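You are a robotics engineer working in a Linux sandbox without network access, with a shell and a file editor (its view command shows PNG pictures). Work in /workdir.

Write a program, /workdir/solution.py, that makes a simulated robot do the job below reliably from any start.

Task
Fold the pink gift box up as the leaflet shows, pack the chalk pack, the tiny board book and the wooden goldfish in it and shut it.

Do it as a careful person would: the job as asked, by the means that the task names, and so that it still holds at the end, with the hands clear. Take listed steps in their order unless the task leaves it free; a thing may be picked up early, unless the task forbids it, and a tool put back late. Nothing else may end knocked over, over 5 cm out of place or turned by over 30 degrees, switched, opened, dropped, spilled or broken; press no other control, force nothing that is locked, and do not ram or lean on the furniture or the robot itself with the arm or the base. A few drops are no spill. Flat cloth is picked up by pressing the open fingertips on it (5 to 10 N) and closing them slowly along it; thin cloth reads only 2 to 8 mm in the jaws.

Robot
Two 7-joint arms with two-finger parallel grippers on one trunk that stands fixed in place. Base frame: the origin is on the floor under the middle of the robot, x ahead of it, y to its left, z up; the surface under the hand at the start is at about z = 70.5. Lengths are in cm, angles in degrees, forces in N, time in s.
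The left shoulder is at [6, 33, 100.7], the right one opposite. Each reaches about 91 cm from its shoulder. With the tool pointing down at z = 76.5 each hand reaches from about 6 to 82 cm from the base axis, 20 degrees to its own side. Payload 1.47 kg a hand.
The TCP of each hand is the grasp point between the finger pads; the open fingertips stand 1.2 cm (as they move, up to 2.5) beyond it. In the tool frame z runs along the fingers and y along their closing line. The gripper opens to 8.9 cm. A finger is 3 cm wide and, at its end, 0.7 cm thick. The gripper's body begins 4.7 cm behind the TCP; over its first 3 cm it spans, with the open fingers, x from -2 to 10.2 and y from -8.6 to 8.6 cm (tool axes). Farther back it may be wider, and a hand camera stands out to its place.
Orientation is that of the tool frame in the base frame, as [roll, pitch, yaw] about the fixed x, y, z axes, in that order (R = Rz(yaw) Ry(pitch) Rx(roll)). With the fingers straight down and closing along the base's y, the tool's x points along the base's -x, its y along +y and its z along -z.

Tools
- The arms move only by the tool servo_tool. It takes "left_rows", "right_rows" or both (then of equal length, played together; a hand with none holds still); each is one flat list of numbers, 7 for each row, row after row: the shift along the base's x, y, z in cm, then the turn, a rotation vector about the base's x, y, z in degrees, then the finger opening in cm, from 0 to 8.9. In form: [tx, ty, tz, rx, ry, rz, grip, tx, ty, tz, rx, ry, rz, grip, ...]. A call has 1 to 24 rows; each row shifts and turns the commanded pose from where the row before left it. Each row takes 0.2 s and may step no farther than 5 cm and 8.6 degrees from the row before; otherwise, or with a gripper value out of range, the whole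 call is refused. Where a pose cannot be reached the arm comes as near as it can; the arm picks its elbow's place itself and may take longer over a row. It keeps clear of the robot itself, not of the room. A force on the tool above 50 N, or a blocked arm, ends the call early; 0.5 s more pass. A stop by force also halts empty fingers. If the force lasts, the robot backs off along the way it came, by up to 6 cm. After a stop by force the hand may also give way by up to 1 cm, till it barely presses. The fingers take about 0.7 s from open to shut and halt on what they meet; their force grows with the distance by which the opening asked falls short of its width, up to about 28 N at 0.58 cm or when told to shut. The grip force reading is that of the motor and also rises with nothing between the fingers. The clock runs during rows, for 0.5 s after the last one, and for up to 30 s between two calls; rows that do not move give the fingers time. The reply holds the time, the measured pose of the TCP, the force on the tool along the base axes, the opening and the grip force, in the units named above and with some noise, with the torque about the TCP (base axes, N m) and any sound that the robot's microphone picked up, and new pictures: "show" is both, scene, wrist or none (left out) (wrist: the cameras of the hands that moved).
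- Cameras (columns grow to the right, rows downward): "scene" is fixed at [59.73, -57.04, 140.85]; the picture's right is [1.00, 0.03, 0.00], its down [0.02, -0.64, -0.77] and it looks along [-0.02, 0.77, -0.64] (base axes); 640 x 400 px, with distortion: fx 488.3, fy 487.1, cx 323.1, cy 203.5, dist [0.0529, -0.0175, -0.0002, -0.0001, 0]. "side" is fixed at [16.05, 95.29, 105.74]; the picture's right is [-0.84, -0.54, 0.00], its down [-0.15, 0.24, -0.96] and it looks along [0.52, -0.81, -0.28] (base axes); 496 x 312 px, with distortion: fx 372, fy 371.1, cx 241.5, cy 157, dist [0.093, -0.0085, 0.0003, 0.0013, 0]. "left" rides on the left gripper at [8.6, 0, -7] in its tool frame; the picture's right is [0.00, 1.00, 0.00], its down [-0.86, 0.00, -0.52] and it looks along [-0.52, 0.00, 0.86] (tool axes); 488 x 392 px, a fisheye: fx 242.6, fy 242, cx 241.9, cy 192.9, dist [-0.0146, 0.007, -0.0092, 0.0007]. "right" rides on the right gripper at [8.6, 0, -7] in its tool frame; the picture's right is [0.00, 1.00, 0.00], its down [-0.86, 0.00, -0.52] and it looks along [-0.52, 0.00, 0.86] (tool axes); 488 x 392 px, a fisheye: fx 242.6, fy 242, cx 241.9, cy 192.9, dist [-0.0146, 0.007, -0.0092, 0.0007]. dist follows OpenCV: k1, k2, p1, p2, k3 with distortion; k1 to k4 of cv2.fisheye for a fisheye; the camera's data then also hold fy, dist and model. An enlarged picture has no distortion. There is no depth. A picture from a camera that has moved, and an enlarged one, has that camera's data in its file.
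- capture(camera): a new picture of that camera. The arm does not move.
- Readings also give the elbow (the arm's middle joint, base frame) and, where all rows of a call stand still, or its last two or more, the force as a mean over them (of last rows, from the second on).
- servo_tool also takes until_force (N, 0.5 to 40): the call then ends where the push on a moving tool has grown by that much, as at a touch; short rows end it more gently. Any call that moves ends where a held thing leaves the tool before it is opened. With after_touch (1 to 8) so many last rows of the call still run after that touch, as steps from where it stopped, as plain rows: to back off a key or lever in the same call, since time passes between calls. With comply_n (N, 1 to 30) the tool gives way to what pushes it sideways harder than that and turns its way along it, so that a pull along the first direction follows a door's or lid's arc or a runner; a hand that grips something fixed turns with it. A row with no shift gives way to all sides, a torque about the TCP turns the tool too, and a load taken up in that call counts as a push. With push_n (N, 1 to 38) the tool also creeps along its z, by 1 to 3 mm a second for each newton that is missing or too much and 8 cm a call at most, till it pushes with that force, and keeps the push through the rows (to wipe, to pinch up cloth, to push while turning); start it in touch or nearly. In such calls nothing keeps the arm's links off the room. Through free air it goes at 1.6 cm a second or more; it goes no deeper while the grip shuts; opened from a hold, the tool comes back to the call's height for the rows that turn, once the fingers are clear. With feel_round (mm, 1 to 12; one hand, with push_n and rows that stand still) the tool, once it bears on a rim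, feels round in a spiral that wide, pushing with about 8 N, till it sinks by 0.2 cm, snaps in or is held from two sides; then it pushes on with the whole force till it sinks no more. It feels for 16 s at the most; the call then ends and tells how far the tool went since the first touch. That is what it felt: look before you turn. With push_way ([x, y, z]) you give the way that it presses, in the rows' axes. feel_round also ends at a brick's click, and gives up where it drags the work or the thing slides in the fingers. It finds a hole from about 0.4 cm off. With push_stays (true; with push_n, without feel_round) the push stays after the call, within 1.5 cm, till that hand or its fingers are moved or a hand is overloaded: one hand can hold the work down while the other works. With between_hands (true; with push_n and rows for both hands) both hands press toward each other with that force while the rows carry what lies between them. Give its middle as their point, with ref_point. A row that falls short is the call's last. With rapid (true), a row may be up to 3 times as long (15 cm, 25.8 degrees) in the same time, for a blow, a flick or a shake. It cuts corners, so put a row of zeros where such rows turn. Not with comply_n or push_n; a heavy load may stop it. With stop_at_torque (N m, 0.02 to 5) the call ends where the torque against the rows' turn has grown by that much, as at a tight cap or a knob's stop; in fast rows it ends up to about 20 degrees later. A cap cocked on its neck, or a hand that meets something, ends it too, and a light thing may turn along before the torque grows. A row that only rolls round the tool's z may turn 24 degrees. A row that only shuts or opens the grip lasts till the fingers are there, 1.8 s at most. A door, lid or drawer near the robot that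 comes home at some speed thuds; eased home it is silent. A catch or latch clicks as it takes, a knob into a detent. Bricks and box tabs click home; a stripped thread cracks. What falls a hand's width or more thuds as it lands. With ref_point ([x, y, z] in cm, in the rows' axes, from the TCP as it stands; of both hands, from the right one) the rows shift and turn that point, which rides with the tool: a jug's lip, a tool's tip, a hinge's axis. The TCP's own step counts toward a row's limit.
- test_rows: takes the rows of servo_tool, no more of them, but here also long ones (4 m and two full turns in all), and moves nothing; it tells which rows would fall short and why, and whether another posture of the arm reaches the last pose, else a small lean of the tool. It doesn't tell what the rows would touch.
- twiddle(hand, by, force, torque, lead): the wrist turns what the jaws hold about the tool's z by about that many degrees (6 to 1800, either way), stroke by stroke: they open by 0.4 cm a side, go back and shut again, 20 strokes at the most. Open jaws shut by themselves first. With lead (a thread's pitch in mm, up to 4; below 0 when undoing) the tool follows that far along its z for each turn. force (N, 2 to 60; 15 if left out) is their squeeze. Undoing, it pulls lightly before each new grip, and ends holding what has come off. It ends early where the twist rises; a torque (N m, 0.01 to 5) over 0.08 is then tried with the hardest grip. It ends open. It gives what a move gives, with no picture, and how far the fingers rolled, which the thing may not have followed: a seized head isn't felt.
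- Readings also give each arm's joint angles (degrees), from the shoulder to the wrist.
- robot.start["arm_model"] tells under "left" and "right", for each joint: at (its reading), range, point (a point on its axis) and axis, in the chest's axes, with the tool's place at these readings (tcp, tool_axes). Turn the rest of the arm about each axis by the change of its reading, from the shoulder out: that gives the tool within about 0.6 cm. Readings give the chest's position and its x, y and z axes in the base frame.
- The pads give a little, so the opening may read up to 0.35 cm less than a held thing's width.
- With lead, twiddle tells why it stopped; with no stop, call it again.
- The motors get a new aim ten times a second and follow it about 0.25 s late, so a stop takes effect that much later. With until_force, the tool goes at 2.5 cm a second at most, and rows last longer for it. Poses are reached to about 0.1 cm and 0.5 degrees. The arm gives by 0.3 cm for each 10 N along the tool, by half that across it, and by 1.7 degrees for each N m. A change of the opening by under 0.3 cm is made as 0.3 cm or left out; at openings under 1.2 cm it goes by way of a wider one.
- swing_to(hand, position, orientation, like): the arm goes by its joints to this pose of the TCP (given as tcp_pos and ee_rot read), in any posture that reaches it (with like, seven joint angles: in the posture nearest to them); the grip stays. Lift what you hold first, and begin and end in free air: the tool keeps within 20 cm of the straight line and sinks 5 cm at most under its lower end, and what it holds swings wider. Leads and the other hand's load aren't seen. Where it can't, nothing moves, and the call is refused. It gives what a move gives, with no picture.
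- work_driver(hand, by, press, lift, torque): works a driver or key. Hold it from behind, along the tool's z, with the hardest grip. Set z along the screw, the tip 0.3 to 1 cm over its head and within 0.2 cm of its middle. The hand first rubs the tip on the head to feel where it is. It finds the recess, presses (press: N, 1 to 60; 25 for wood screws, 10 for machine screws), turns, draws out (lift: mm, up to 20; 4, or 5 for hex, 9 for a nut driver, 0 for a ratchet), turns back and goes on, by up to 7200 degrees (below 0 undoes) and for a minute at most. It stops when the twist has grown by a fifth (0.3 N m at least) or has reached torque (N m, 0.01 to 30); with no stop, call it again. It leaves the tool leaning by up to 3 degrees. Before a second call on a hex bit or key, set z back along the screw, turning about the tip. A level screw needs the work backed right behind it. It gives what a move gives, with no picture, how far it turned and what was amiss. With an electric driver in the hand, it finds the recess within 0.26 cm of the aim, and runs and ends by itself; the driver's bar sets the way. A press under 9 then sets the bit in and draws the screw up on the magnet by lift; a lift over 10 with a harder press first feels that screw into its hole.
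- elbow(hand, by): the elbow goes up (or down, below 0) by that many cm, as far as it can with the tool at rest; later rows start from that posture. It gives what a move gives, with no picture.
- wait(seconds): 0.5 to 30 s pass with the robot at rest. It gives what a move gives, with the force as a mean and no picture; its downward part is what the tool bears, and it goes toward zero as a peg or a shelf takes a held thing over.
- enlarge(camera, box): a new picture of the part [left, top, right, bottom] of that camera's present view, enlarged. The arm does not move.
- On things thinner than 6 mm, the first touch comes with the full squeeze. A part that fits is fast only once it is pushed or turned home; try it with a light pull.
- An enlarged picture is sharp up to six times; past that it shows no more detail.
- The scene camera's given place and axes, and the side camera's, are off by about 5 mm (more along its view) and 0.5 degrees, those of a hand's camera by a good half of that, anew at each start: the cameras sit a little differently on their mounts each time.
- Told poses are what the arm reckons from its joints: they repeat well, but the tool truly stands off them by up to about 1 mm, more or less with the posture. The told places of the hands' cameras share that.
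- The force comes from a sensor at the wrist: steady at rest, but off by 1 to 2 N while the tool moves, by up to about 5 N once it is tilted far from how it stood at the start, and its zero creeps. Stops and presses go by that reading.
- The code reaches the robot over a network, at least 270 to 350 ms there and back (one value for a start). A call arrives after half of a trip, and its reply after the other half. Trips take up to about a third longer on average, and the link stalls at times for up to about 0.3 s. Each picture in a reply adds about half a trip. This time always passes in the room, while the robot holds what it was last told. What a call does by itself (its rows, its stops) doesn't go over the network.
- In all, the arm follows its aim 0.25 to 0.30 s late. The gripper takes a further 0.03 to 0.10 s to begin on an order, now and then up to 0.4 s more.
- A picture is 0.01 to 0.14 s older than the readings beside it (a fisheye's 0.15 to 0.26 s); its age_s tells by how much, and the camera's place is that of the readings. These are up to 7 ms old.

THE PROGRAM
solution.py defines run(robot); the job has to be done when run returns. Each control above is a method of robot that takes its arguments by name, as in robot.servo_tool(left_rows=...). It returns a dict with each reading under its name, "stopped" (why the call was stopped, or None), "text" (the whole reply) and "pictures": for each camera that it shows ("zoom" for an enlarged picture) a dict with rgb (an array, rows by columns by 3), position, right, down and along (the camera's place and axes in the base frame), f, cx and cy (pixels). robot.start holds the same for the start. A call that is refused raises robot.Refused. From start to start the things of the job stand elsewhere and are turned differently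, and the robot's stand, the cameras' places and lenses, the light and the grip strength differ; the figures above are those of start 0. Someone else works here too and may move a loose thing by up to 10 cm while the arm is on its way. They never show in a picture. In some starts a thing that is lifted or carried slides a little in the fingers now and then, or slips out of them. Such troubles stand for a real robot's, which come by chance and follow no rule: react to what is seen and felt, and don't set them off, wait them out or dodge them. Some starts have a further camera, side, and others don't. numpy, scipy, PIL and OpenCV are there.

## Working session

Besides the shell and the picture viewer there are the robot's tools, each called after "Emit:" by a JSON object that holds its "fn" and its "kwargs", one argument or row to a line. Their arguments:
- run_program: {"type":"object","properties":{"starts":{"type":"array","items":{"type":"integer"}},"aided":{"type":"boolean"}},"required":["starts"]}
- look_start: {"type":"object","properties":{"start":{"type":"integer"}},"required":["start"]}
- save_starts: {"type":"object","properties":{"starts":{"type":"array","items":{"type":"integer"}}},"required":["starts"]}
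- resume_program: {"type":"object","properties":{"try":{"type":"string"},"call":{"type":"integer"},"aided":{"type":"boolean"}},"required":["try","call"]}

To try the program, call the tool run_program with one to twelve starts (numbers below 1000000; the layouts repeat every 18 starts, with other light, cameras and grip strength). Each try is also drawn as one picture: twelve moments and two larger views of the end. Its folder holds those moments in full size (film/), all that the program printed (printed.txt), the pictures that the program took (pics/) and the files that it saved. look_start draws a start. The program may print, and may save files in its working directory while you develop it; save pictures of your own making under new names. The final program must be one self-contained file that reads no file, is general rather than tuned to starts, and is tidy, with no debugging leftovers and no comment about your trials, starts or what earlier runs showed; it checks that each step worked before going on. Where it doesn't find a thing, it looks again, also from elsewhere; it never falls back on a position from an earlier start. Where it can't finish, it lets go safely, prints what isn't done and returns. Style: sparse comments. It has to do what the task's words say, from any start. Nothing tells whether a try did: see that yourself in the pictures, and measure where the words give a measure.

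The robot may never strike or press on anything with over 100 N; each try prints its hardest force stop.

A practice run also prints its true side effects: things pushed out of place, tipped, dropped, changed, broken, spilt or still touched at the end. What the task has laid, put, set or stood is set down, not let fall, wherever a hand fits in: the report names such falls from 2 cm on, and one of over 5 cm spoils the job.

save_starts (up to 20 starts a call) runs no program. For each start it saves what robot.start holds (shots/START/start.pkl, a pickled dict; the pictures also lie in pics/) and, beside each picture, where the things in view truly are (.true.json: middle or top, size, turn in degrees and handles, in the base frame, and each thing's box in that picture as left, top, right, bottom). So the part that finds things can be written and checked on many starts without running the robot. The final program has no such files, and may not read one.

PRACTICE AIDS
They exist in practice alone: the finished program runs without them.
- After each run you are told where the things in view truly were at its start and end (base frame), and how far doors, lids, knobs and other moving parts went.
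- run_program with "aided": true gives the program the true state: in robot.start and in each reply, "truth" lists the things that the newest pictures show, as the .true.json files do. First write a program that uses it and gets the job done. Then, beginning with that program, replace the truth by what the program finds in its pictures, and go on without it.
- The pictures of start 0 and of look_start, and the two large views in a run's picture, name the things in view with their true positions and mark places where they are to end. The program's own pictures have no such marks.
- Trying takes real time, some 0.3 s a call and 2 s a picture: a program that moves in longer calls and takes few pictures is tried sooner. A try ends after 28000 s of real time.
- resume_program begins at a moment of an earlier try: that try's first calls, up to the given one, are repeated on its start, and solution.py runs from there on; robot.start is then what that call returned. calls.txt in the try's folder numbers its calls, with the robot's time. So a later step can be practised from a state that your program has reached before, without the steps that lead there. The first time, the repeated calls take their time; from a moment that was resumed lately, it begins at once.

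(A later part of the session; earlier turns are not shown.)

```bash
cd /workdir && cat src/a_core.py src/c_ways.py
```

```text
"""Fold the pink mailer box, pack the three toys from the tray in it and shut it."""
import re
from collections import namedtuple
from contextlib import suppress

import cv2
import numpy as np
from scipy.spatial.transform import Rotation

TABLE = 70.5
TRAY = 71.1
CARD = 0.28
TOYS = {"chalk pack": (7.5, 4.2, 1.6), "tiny board book": (5.2, 5.2, 1.7), "wooden goldfish": (6.7, 3.6, 1.6)}
HAND = {1: "left", -1: "right"}
U, V, Z = np.eye(3)
FLIP = np.diag([1.0, -1.0, 1.0])
CAMERA = np.array([8.6, 0, -7])


class Failed(Exception):
    pass


class OutOfReach(Failed):
    pass


# ---------------------------------------------------------------- geometry

def vec(*values):
    return np.array(values, float)


def unit(v):
    return v / np.linalg.norm(v)


def sind(a):
    return np.sin(np.radians(a))


def cosd(a):
    return np.cos(np.radians(a))


def wrap(a):
    return (a + 180) % 360 - 180


def azimuth(v):
    return np.degrees(np.arctan2(v[1], v[0]))


def heading(a):
    return vec(cosd(a), sind(a), 0)


def rot(v):
    return cv2.Rodrigues(np.radians(np.asarray(v, float)))[0]


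def rotvec(R):
    return np.degrees(Rotation.from_matrix(R).as_rotvec())


def span(a, b, step):
    return np.linspace(a, b, int(np.ceil(abs(b - a) / step)) + 1)


def tool(yaw, lean=0.0, toward=0.0):
    """Fingers down, camera side at azimuth yaw, the wrist leaning toward an azimuth."""
    return rot(lean * heading(toward + 90)) @ rot(yaw * Z) @ np.diag([1.0, -1.0, -1.0])


def tilt_of(R):
    size = np.hypot(R[0, 2], R[1, 2])
    return vec(R[1, 2], -R[0, 2], 0) / max(size, 1e-9) * np.degrees(np.arctan2(size, -R[2, 2]))


def yaw_of(R):
    return azimuth((R[0, 0] - R[1, 1], R[1, 0] + R[0, 1]))


def tip_length(grip):
    """How far the fingertips stand beyond the TCP."""
    return np.sqrt(5.5 ** 2 - (grip / 2 - 0.9) ** 2) - 2.99


def tips_at(point, R, grip, pad=None):
    """The pose with the fingertips at a point: their middle, or the pad on the side `pad`."""
    side = 0 if pad is None else np.sign(R[:, 1] @ pad) * grip / 2
    return point - R @ vec(0, side, tip_length(grip)), R, grip


def tips_of(pose):
    return pose[0] + pose[1][:, 2] * tip_length(pose[2])


def opened(pose, grip):
    return pose[0], pose[1], grip


def shifted(pose, by):
    return pose[0] + by, pose[1], pose[2]


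def backed(pose, by):
    return shifted(pose, -by * pose[1][:, 2])


# ---------------------------------------------------------------- the blank

def _both(half):
    return half + [(u, -v) for u, v in reversed(half) if v]


def _panels():
    """name: (parent, point on the crease, crease axis, outline); u runs to the lid, v to the left."""
    notch = [(-11.15 + 1.05 * cosd(a), 1.05 * sind(a)) for a in (90, 60, 30, 0)]
    corner = [(24.65 + 2.1 * sind(a), 5.1 + 2.1 * cosd(a)) for a in (0, 22.5, 45, 67.5, 90)]
    ear = [(5.68, 8.5), (5.68, 13.0), (6.1, 13.42), (9.38, 13.42), (10.73, 10.95), (10.93, 8.5)]
    inner = [(-5.15, 15.31), (-4.85, 20.82), (-3.85, 20.82), (-3.65, 21.1), (-2.05, 21.1), (-1.85, 20.82)]
    panels = {
        "floor": (None, None, None, _both([(-5.4, 8.83), (5.4, 8.83)])),
        "front": ("floor", -5.4 * U, V, _both([(-5.4, 8.5), (-11.15, 8.5)] + notch)),
        "back": ("floor", 5.4 * U, -V, _both([(5.4, 8.5), (11.2, 8.5)])),
        "lid": ("back", 11.2 * U, -V, _both([(11.2, 7.82), (21.55, 7.82)])),
        "flap": ("lid", 21.55 * U, -V, _both([(21.55, 7.2)] + corner)),
    }
    for s, name in HAND.items():
        for part, parent, crease, outline in (
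                ("front ear", "front", 8.5, [(-u, v) for u, v in ear]),
                ("back ear", "back", 8.5, ear),
                ("wing", "lid", 7.82, [(11.35, 7.82), (11.6, 8.8), (12.3, 9.85), (13.9, 11.35), (15.9, 12.55),
                                       (19.38, 12.55), (20.97, 7.82)]),
                ("outer", "floor", 8.83, [(-5.53, 8.83), (-5.53, 14.65), (5.53, 14.65), (5.53, 8.83)]),
                ("top", name + " outer", 14.65, [(-5.15, 14.65), (-5.15, 15.31), (5.15, 15.31), (5.15, 14.65)]),
                ("inner", name + " top", 15.31, inner + [(-u, v) for u, v in inner[::-1]])):
            panels[name + " " + part] = (parent, s * crease * V, s * U, [(u, s * v) for u, v in outline])
    return panels


def _rim(outline, step):
    corners = np.c_[outline, np.zeros(len(outline))]
    return np.concatenate([np.linspace(a, b, int(np.linalg.norm(b - a) / step) + 1, endpoint=False)
                           for a, b in zip(corners, np.roll(corners, -1, 0))])


PANELS = _panels()
RIMS = {name: _rim(panel[3], 2.0) for name, panel in PANELS.items()}


def panel_frames(angles):
    """For each panel, the turn and shift that take the flat blank's (u, v, 0) to its middle plane in the box frame."""
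    frames = {}
    for name, (parent, point, axis, _) in PANELS.items():
        R, t = frames[name] = frames.get(parent, (np.eye(3), CARD / 2 * Z))
        if angles.get(name):
            Q = rot(axis * angles[name])
            frames[name] = R @ Q, t + R @ (point - Q @ point)
    return frames


def outside_at(name, angles, u, v):
    """A point on a panel's outer face, and the panel's axes."""
    R, t = panel_frames(angles)[name]
    return t + R @ vec(u, v, -CARD / 2), R


class Box:
    def __init__(self, x, y, yaw, angles=()):
        self.place = vec(x, y, yaw)
        self.angles = dict.fromkeys(PANELS, 0.0) | dict(angles)

    @property
    def centre(self):
        return vec(*self.place[:2], TABLE)

    @property
    def axes(self):
        return rot(self.place[2] * Z)

    def point(self, p):
        return self.centre + np.asarray(p) @ self.axes.T

    def local(self, points):
        return (points - self.centre) @ self.axes

    def outline(self):
        """Points along the edges of all panels, in the box frame."""
        return np.concatenate([t + RIMS[name] @ R.T for name, (R, t) in panel_frames(self.angles).items()])

    def world(self, way, side=1):
        """Poses planned in the box frame for its left side, in the base frame for the given side."""
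        M = np.eye(3) if side > 0 else FLIP
        return [(self.point(M @ p), self.axes @ M @ R @ M, g) for p, R, g in way]


# ---------------------------------------------------------------- the arms

class Arm:
    GIRTH = vec(8, 8, 9, 9, 8, 6, 4.5, 6)

    def __init__(self, start, name):
        model, chest = start["arm_model"][name], vec(*start["chest position"])
        self.sign = 1 if name == "right" else -1
        self.at, self.limits = np.array(model["at"]), np.array(model["range"])
        self.points = np.array(model["point"]) + chest
        self.axes = np.array([unit(vec(*a)) for a in model["axis"]])
        self.tcp = np.array(model["tcp"]) + chest
        self.R = Rotation.from_matrix(np.array(model["tool_axes"]).T).as_matrix()
        self.shoulder = self.points[0]

    def twist(self, p, R):
        """The camera side's azimuth, counted from the direction in which the arm stretches."""
        return wrap(yaw_of(R) - azimuth(p - self.shoulder))

    def forward(self, q):
        R, t, points, axes = np.tile(np.eye(3), (len(q), 1, 1)), np.zeros((len(q), 3)), [], []
        for p, a, turn in zip(self.points, self.axes, np.radians(q - self.at).T):
            points.append(R @ p + t)
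            axes.append(R @ a)
            R = R @ Rotation.from_rotvec(np.outer(turn, a)).as_matrix()
            t = points[-1] - R @ p
        return R @ self.tcp + t, R @ self.R, np.stack(points, 1), np.stack(axes, 1)

    def solve(self, poses, spare=1.0):
        """Elbow-up joint angles for each pose, kept `spare` from their limits, and by how much they miss it."""
        p, R = np.array([pose[0] for pose in poses]), np.array([pose[1] for pose in poses])
        q = np.array([(self.sign * azimuth(a - self.shoulder), 25, 0, 100, 0, 50, -self.sign * self.twist(a, b))
                      for a, b in zip(p, R)])
        low, high = self.limits.T + [[spare], [-spare]]
        free = np.ones((len(q), 1, 7))
        for i in range(24):
            x, Q, points, axes = self.forward(q)
            miss = np.c_[(p - x) / 30, Rotation.from_matrix(R @ Q.mT).as_rotvec()][..., None]
            J = np.concatenate([np.cross(axes, x[:, None] - points) / 30, axes], 2).mT * free
            ease = -np.radians(q * [0, 0, 0.5 * (i < 12), 0, 0, 0, 0])[..., None]
            damping = (1e-4 + 0.02 * miss.mT @ miss) * np.eye(6)
            step = np.degrees(J.mT @ np.linalg.solve(J @ J.mT + damping, miss - J @ ease) + ease)[..., 0]
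            step /= np.maximum(1, np.abs(step).max(1, keepdims=True) / 20)
            q = np.clip(q + step, low, high)
            free = ((low < q) & (q < high) | (i < 12))[:, None]
        return q, 30 * np.linalg.norm(miss[..., 0], axis=1)

    def shortfall(self, poses, margin=1.0):
        """Zero for each pose that the arm reaches with `margin` cm and some degrees in each joint to spare."""
        farther = [(p + margin * unit(p - 15 * R[:, 2] - self.shoulder), R) for p, R, _ in poses]
        wound = np.abs([self.twist(p, R) for p, R in farther]) - 168 + 4 * margin
        across = [21 + 1.6 * margin - np.linalg.norm((p - 20 * R[:, 2] - FLIP @ self.shoulder)[:2]) for p, R, _ in poses]
        q, miss = self.solve(farther, 1 + 3 * margin)
        folded = 19.7 + 1.4 * margin - np.linalg.norm(self.forward(q)[2][:, 5] - self.shoulder, axis=1)
        return np.maximum(0, [miss - 0.1, wound / 5, across, folded]).sum(0)

    def balls(self, poses):
        """For each pose, the middles of balls of radius GIRTH that stand for the arm and its hand."""
        p, R, joints, _ = self.forward(self.solve(poses)[0])
        shoulder, elbow, wrist = joints[:, 0], joints[:, 3], joints[:, 5]
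        return np.stack([(shoulder + elbow) / 2, elbow, 0.65 * elbow + 0.35 * wrist, 0.3 * elbow + 0.7 * wrist,
                         wrist, joints[:, 6], p - 9 * R[..., 2], p + R @ CAMERA], 1)


class Robot:
    """Collects the hands' ways, as lists of (TCP, axes, opening), and plays them in as few calls as it can."""

    def __init__(self, robot):
        self.api, self.reading = robot, robot.start
        self.arms = {s: Arm(robot.start, name) for s, name in HAND.items()}
        self.queue = {s: [] for s in HAND}
        self.sent = {s: self.measured(s) for s in HAND}
        self.carrying, self.clicks = False, 0

    def call(self, control, **arguments):
        self.reading = getattr(self.api, control)(**arguments)
        self.clicks += "".join(re.findall("heard:.*", self.reading["text"])).count("click")
        return self.reading

    def measured(self, s):
        r, name = self.reading, HAND[s]
        R = Rotation.from_euler("xyz", r[name + "_ee_rot"], degrees=True).as_matrix()
        return vec(*r[name + "_tcp_pos"]), R, float(np.clip(r[name + "_grip_width"], 0, 8.9))

    def aim(self, s):
        return self.queue[s][-1] if self.queue[s] else self.sent[s]

    def pose(self, s):
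        self.play()
        return self.measured(s)

    def force(self, s):
        self.play()
        return vec(*self.reading.get(HAND[s] + "_mean force", self.reading[HAND[s] + "_wrist_force"]))

    def crowding(self, s, poses, others):
        """Zero for each pose in which this arm keeps well clear of the other one in all of its poses."""
        mine, theirs = self.arms[s].balls(poses), self.arms[-s].balls(others)
        gaps = np.linalg.norm(mine[:, None, :, None] - theirs[:, None], axis=-1) - Arm.GIRTH - Arm.GIRTH[:, None]
        return np.maximum(0, 7 - gaps.min((1, 2, 3)))

    def move(self, s, way, step=3.0, turn=7.0, rest=0, together=False, **options):
        """A move with options of the servo tool is played at once; it returns whether until_force ended it."""
        if options or self.queue[-s] and not together:
            self.play()
        for p1, R1, g1 in way:
            p, R, g = self.aim(s)
            spin = rotvec(R1 @ R.T)
            n = max(1, int(np.ceil(max(np.linalg.norm(p1 - p) / step, np.linalg.norm(spin) / turn) - 1e-6)))
            self.queue[s] += [(p + (p1 - p) * f, rot(spin * f) @ R, g + (g1 - g) * f) for f in np.arange(1, n + 1) / n]
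        self.queue[s] += [self.aim(s)] * rest
        return bool(options) and self.play(**options)

    def play(self, show="none", **options):
        count = max(map(len, self.queue.values()))
        ways = {s: way + way[-1:] * (count - len(way)) for s, way in self.queue.items() if way}
        self.queue, first = {s: [] for s in HAND}, 0
        while first < count:
            last, rows = min(count, first + 24), {}
            for s, way in ways.items():
                steps = [[*(b[0] - a[0]), *rotvec(b[1] @ a[1].T), b[2]] for a, b in zip([self.sent[s]] + way[first:], way[first:last])]
                rows[HAND[s] + "_rows"] = np.ravel(steps).round(5).tolist()
            reply = self.call("servo_tool", **rows, **options, **({"show": show} if last == count and show != "none" else {}))
            why = reply["stopped"] or ""
            short = [s for s in ways if HAND[s] + " hand out of reach" in reply["text"]]
            for s, way in ways.items():
                self.sent[s] = opened(self.measured(s), way[last - 1][2]) if why or s in short else way[last - 1]
            for s in short:
                if not why and np.linalg.norm(self.sent[s][0] - ways[s][last - 1][0]) > 1.2:
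                    raise OutOfReach("the %s hand can't reach" % HAND[s])
            if "left the tool" in why and not self.carrying or short and not why:
                done = min(first + int(re.search(r"row (\d+)", why + " row 24").group(1)), last) - bool(why)
                for s, way in ways.items():
                    self.move(s, way[done:], 4.5, 8.4, together=True)
                return self.play(show, **options)
            if why and "until_force" in options and not re.search("limit|blocked|left the tool", why):
                return True
            if why:
                raise Failed(why.split(" (the readings")[0])
            first = last
        return False

    def stay(self, s, rows, **options):
        return self.move(s, [], rest=rows, **options)

    def grip(self, s, opening, step=9.0):
        self.move(s, [opened(self.aim(s), g) for g in span(self.aim(s)[2], opening, step)[1:]], rest=2)

    def wait(self, seconds):
        self.play()
        self.call("wait", seconds=seconds)

    def settle(self, *hands, show="none"):
        """In free air a hand is where it is told to be, whatever a push or a stop has added to its aim."""
        for s in hands:
            self.stay(s, 2, together=True)
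        self.play(show)
        self.sent.update({s: opened(self.measured(s), self.sent[s][2]) for s in hands})

    def raise_elbow(self, s):
        sag = self.arms[s].balls([self.pose(s)])[0, 1, 2] - self.reading[HAND[s] + "_elbow"][2]
        if sag > 3 or abs(self.reading[HAND[s] + "_joint angles"][2]) > 45:
            self.call("elbow", hand=HAND[s], by=float(max(sag, 0) + 4))

    def straighten(self, s, pose=None, limit=40):
        """Takes the arm back to its elbow-up posture if it has wandered off; only well clear of things."""
        p, R, _ = pose or self.pose(s)
        natural, miss = self.arms[s].solve([(p, R)])
        if miss[0] < 0.1 and np.abs(natural[0] - self.reading[HAND[s] + "_joint angles"]).max() > limit:
            try:
                self.call("swing_to", hand=HAND[s], position=p.tolist(), like=natural[0].tolist(),
                          orientation=Rotation.from_matrix(R).as_euler("xyz", degrees=True).tolist())
            except self.api.Refused:
                return
            self.settle(s)

    def glide(self, s, pose, together=False):
        """A move in free air: it rises early, sinks late and turns the wrist the way round in which it has room."""
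        arm, ends = self.arms[s], (self.aim(s), pose)
        (a, b), (tilt0, tilt1) = map(tips_of, ends), (tilt_of(end[1]) for end in ends)
        twist0, twist1 = (arm.twist(tips_of(end), end[1]) for end in ends)
        corner = vec(*min(a, b, key=lambda point: point[2])[:2], max(a[2], b[2]))
        length = 2 * max(np.linalg.norm(corner - a), np.linalg.norm(corner - b))
        sweep = twist1 - twist0 + azimuth(b - arm.shoulder) - azimuth(a - arm.shoulder)
        n, way = int(max(length / 4.6, np.hypot(np.linalg.norm(tilt1 - tilt0), sweep) / 7.3)) + 1, []
        for f in np.arange(1, n + 1) / n:
            point = (1 - f) ** 2 * a + 2 * f * (1 - f) * corner + f ** 2 * b
            yaw = azimuth(point - arm.shoulder) + twist0 + (twist1 - twist0) * f
            way.append(tips_at(point, rot(tilt0 + (tilt1 - tilt0) * f) @ tool(yaw), ends[0][2] + (pose[2] - ends[0][2]) * f))
        self.move(s, way, step=4.95, turn=8.55, together=together)


# ---------------------------------------------------------------- ways of the fingertips (box frame, left side)

HIGH = 26.0
BESIDE, ABOVE, LOW = vec(-99, 19, 12), vec(-99, -99, HIGH), vec(-99, -99, 12)
FINGERTIPS = np.array([(x * a, y * b, z) for a in (1, -1) for b in (1, -1) for x, y, z in (
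    (1.2, 0.65, 0), (1.48, 0.65, -0.12), (1.6, 0.65, -0.4), (0.7, 1.3, -1.0))])


def between(keys, steps=6):
    return [key for a, b in zip(keys, keys[1:]) for key in np.linspace(a, b, steps, endpoint=False)] + [keys[-1]]


def porch(pose, by, side):
    """The way in to a pose: from at least so far out and up as `side` says, then along the fingers."""
    near = backed(pose, by)
    return [shifted(near, np.maximum(0, side - tips_of(near))), near]


def poke(point, normal, R):
    """Shut fingers that touch a face at this point."""
    return tips_at(point - normal * np.max(FINGERTIPS @ R.T @ normal), R, 0.0)


def pad_behind(edge, along, normal, R, grip, depth, outward):
    """The outer pad behind a panel's edge, with the fingertip `depth` past that edge."""
    if R[:, 2] @ normal < 0:
        return tips_at(edge + depth * R[:, 2], R, grip, outward)
    return tips_at(edge - depth * along - 1.3 * abs(R[:, 0] @ normal) * normal, R, grip, outward)


def look_pose(around, height, away, askew):
    R = tool(around - askew, 18, around)
    return away * heading(around) + height * Z - R @ CAMERA, R, 8.9


USUAL = (120, 105, 90, 135, 60, 150)
LID_PRESS = tips_at(vec(-3.6, 0, 6.1), tool(90), 0.0)


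def front_way(a):
    edge, axes = outside_at("front", {"front": a}, -11.15, 3.5)
    R = rot(-np.interp(a, [0, 45, 90], [30, 15, 0]) * V) @ rot(-np.interp(a, [45, 100], [0, 15]) * U) @ tool(90)
    grip = np.interp(a, [60, 110], [5.5, 3.0])
    return pad_behind(edge, -axes[:, 0], axes[:, 2], R, grip, np.interp(a, [0, 45], [2.0, 1.3]), -U)


WING_EDGE, WING_OUTWARD = vec(20.2, 10.2, 0), vec(0.948, 0.317, 0)


def prise_way(lid, past):
    """Shut fingers flat against the wing's edge, `past` beyond it."""
    point, _ = outside_at("left wing", {"lid": lid}, *(WING_EDGE - past * WING_OUTWARD)[:2])
    return poke(point, -WING_OUTWARD, tool(108.5))


def back_lift_way(a, lid):
    """The outer pad under the flap's left edge; it turns to stay flat on that edge."""
    edge, _ = outside_at("flap", {"back": a, "lid": lid}, np.interp(a, [0, 62], [23.5, 24.5]), 7.2)
    R = rot(-34 * U) @ tool(-np.degrees(np.arctan2(sind(34) * sind(a + lid), cosd(a + lid))))
    return tips_at(edge + min(2.6, (edge[2] - 0.55) / cosd(34)) * R[:, 2], R, 4.0, U + V)


def back_way(a, lid, u, lean=0.0):
    """Shut fingers behind the lid with their tips at u; short of upright their side meets the flap's edge."""
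    edge, axes = outside_at("lid", {"back": a, "lid": lid}, 26.75, -2)
    R = rot(lean * V) @ tool(0, np.clip(20 - 2 * lean, 0, 20), 90)
    if a + lid + lean < 90:
        return tips_at(edge + R @ vec(1.6, 0, 27.15 - u), R, 0.0)
    return poke(edge - (26.75 - u) * axes[:, 0], axes[:, 2], R)


def back_entry(a, lid):
    return shifted(back_way(a, lid, 23.5, -15), 2.5 * U)


def ear_way(wall, wall_angle, b):
    """Shut fingers low on the ear, where their push hardly tilts its wall."""
    ear, front = "left " + wall + " ear", wall == "front"
    point, axes = outside_at(ear, {wall: wall_angle, ear: b}, -7.4 if front else np.interp(b, [0, 50], [7.6, 7.1]), 12.1)
    toward = np.interp(b, [90, 150], [110, 95]) if front else np.interp(b, [0, 70, 150], [62, 116, 126])
    return poke(point, axes[:, 2], tool(20, 48 if front else np.interp(b, [0, 45], [48, 54]), toward))


def lid_grip(back, lid, out=0, slant=12):
    """The pads on the lid from above; they lie across its crease with the flap."""
    point, axes = outside_at("lid", {"back": back, "lid": lid}, 20.4, 3.3)
    R = rot(min(slant, 90 - back - lid) * V) @ tool(90, out, 90)
    return tips_at(point + CARD / 2 * axes[:, 2], R, CARD)


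def side_tool(out, forward):
    return rot(-out * U) @ rot(-forward * V) @ tool(0)


def side_angles(a, b):
    top = np.interp(b, [0, 26, 48, 115, 162, 180], [0, 14, 27, 97, 97, 82])
    return {"left outer": a, "left top": top, "left inner": b - top}


def side_way(a, b, depth):
    """The outer pad behind the inner wall, with the outer wall raised by a and the inner one by b more."""
    edge, axes = outside_at("left inner", side_angles(a, b), -1.5, 20.82)
    R = side_tool(38, np.interp(a, [40, 85], [0, 15]))
    return pad_behind(edge, axes[:, 1], axes[:, 2], R, 5.0, depth, V)


SIDE_KEYS = [(7, 8, 2.0), (20, 14, 2.2), (40, 20, 2.6), (90, 25, 3.0), (90, 67, 2.55), (90, 110, 2.1)]


def side_fork_way(a, b):
    """The outer finger backs the outer wall while the inner one rolls the inner wall over; the palm ends above their top."""
    point, axes = outside_at("left inner", side_angles(a, b), 1.5, 15.31 + np.interp(b, [90, 150, 180], [2.8, 3.9, 3.1]))
    R = side_tool(np.interp(a + b, [140, 180, 225], [36, 25, 0]), 40)
    point = point - 1.3 * abs(R[:, 0] @ axes[:, 2]) * axes[:, 2]
    outer = np.interp(b, [50, 90, 120, 180], [10.4, 9.4, 9.15, 8.98]) + 8 * cosd(a)
    return tips_at(point, R, min(4.5, (outer - point[1]) / abs(R[1, 1])), -V)


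def stow_pose(u, v, height, lean, grip):
    return tips_at(vec(u, v, height), tool(180, lean, 180), grip)


PEEK = stow_pose(-2, 0, 15, 15, 8.9)


def wing_way(back, lid, b):
    point, axes = outside_at("left wing", {"back": back, "lid": lid, "left wing": b}, 17.3, 11.4)
    toward = np.interp(b, [0, 70, 160], [70, 110, 135])
    return poke(point, axes[:, 2], tool(toward + 180, 68, toward))


def flap_grip(back, lid, f):
    """From the side, so that bending the flap only rolls the wrist."""
    point, axes = outside_at("flap", {"back": back, "lid": lid, "flap": f}, 25.5, 4.5)
    R = rot(-(back + lid + f - 90) * V) @ tool(90, 82, 90)
    return tips_at(point + CARD / 2 * axes[:, 2], R, CARD)


TUCK_KEYS = [(31, 110, 0, 0), (44, 116, 0, 0), (53, 118, 1, 0), (62, 118, 11, 0), (72, 118, 20, 0)]
LID_KEYS = [(72, 20, 5.35), (74, 10, 5.5), (76, 5, 7.2), (84, 0, 7.5)]


def bending_keys(lid, flap):
    """The lid yields as the flap is pressed; fingers that follow it don't have to slide on the flap."""
    last = max(24, min(lid + 6, 53))
    return [(lid + (last - lid) * a, flap + (100 - flap) * b, 0, gap)
            for a, b, gap in ((0, 0, 2.5), (0.45, 0.16, 2.0), (0.75, 0.44, 1.2), (0.92, 0.8, 0.3), (1, 1, 0))]


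def tuck_way(lid, flap, tilt, gap):
    """One fingertip on the flap, the other `gap` behind the lid; a flap that points up meets the fingertip's outer edge."""
    angles, edge = {"back": 90, "lid": lid, "flap": flap}, 0.65 * (lid + flap < 90)
    point = outside_at("flap", angles, 25.05 + edge, 1)[0] + edge * U
    hinge, axes = outside_at("lid", angles, 11.2, 1)
    turn, out = rot(-tilt * V), np.interp(point[2], [9.5, 14, 19], [0, 15, 28])
    grip = (hinge - point) @ axes[:, 2] / (turn[:, 0] @ axes[:, 2]) + gap
    return tips_at(point + 1.25 * sind(out) * turn[:, 2], turn @ tool(90, out, 90), grip, -U)


def lid_way(lid, lean, grip):
    point, _ = outside_at("lid", {"back": 90, "lid": lid}, 15.85, 1)
    return tips_at(point, rot(-lean * V) @ tool(90), grip, U)


# How the other hand holds the box, and from which side it comes; a hold with an opening is a pinch.
Hold = namedtuple("Hold", "pose side opening", defaults=(BESIDE, None))
DRAG = Hold(tips_at(vec(8.3, 8.3, CARD), tool(90), 7.0), LOW)
HOLD_MIDDLE = Hold(poke(vec(2.8, 1.0, CARD), -Z, tool(0, 40, 90)))
HOLD_FLOOR = Hold(poke(vec(0.7, 6.0, CARD), -Z, tool(228, 40, 90)))
HOLD_SIDE = Hold(poke(vec(0.3, 13.8, CARD), -Z, tool(0, 40, 90)))
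CLAMP = Hold(tips_at(vec(-5.4, 4.2, 3.2), tool(90, 30, 90), CARD), BESIDE, 3.5)
SIDE_CLAMP = Hold(tips_at(vec(-0.7, 8.5, 4.5), tool(0, 47, 180), 0.9), BESIDE, 3.5)
LID_CLAMP = Hold(lid_grip(90, 0, 35), ABOVE, 6.0)
BACKING = Hold(poke(vec(5.4, 0, 4.3), -U, tool(-30, 60, 55)))


# ---------------------------------------------------------------- where the box has to lie for each step

class Needs:
    """Poses of the working hand, holds of the other one, and spots (u, v) that must be on the table or past its edge."""

    def __init__(self, work, holds, on_table=((-5.4, 4.2), (-5.4, -4.2)), off_table=(), least_x=0.0):
        self.work, self.holds, self.least_x = work, holds, least_x
        self.other = [pose for hold in holds for pose in entered([hold.pose], 8 if hold.opening else 6, hold.side)]
        self.on_table, self.off_table = (np.array([(*p, 0) for p in spots]).reshape(-1, 3) for spots in (on_table, off_table))

    def ways(self, s):
        return [(hand, way) for hand, way in ((s, self.work), (-s, self.other)) if way]

    def lack_of_room(self, s, places, room, margin):
        body = np.array([(0, 1, 2.4), (0, -1, 2.4), (0, 8.6, -6), (0, -8.6, -6), (10.4, 0, -8), (0, 0, -20)])
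        points = [pose[0] + (body + np.outer([1, -1, 0, 0, 0, 0], V) * pose[2] / 2) @ pose[1].T
                  for pose in (Box(0, 0, 0).world(way, hand) for hand, way in self.ways(s)) for pose in pose]
        lack = np.maximum(0, 1.8 + margin - room.clearance(placed(np.concatenate(points) - TABLE * Z, places)).min(1))
        lack += np.maximum(0, self.least_x + margin - places[:, 0]) / 3
        on, off = (placed(spots * (1, s, 1), places)[..., 0] - room.edge for spots in (self.on_table, self.off_table))
        return lack + np.maximum(0, 0.3 + 0.7 * margin - on).sum(1) + np.maximum(0, off + 0.9 + 0.9 * margin).sum(1)

    def lack_of_reach(self, s, places, arms, margin):
        return sum(arms[hand].shortfall([pose for place in places for pose in Box(*place).world(way, hand)], 0.7 + 1.8 * margin)
                   .reshape(len(places), -1).max(1) for hand, way in self.ways(s))


def placed(points, places):
    """Points of the box frame in the base frame, for each of several places of the box."""
    turns = Rotation.from_euler("z", places[:, 2:], degrees=True).as_matrix()
    return points @ turns.mT + np.c_[places[:, :2], np.full(len(places), TABLE)][:, None]


def entered(way, by, side):
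    return porch(way[0], by, side) + way


FOR_FRONT = Needs(entered([shifted(front_way(0), -2 * U)] + [front_way(a) for a in (45, 90, 148)], 2, LOW),
                  [HOLD_MIDDLE], on_table=[(-2, 0)], off_table=[(-10, 1.9), (-10, 5.1)])
FOR_BACK = Needs(entered([prise_way(0, -2.5)], 0, LOW) + entered([shifted(back_lift_way(0, 12), 2.5 * V), back_lift_way(63, 35)], 0, LOW)
                 + entered([back_entry(22, 19), back_way(22, 19, 23.5), back_way(98, 33, 24)], 0, LOW + 10 * Z)
                 + entered([back_way(68, 17, 12, 24), back_way(148, 12, 11.6, 5)], 0, ABOVE),
                 [HOLD_MIDDLE, HOLD_FLOOR, HOLD_SIDE], on_table=[(-1, 0), (-2, -7), (-2, -14.2)])
FOR_EARS = Needs([pose for wall in ("back", "front") for pose in entered([ear_way(wall, 85, b) for b in (-20, 30, 90, 158)], 7, BESIDE)],
                 [CLAMP], least_x=47.0)
FOR_SIDE = Needs(entered([shifted(side_way(*SIDE_KEYS[0]), V)] + [side_way(*key) for key in SIDE_KEYS[2:]], 5, BESIDE)
                 + [side_fork_way(25, 57), side_fork_way(90, 120)] + entered([side_fork_way(90, 180)], 6, BESIDE), [CLAMP])
FOR_SQUARING = Needs(entered([lid_grip(70, -4), lid_grip(85, 22), lid_grip(98, -20)], 7, ABOVE), [CLAMP], on_table=[(-5.4, -4.2), (-2, 4.2)])
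FOR_PACKING = Needs([stow_pose(0.7, v, z, lean, 5) for v, lean in ((-2.9, 10), (2.9, 10), (0, 20)) for z in (1.2, 9)]
                    + [PEEK, shifted(PEEK, 20 * V)], [])
FOR_WING = Needs(entered([wing_way(90, 0, b) for b in (-25, 70, 165)], 7, BESIDE), [LID_CLAMP])
FOR_FLAP = Needs(entered([flap_grip(90, 0, 0), flap_grip(90, 0, 92)], 9, BESIDE), [SIDE_CLAMP])
FOR_SHUTTING = Needs(entered([tuck_way(*key) for key in bending_keys(0, 50)[::4] + TUCK_KEYS[::2]] + [LID_PRESS], 4.5, ABOVE),
                     [BACKING._replace(pose=shifted(BACKING.pose, 2 * U))], on_table=[(-7, 0), (-4.5, 9), (-4.5, -9)])
```

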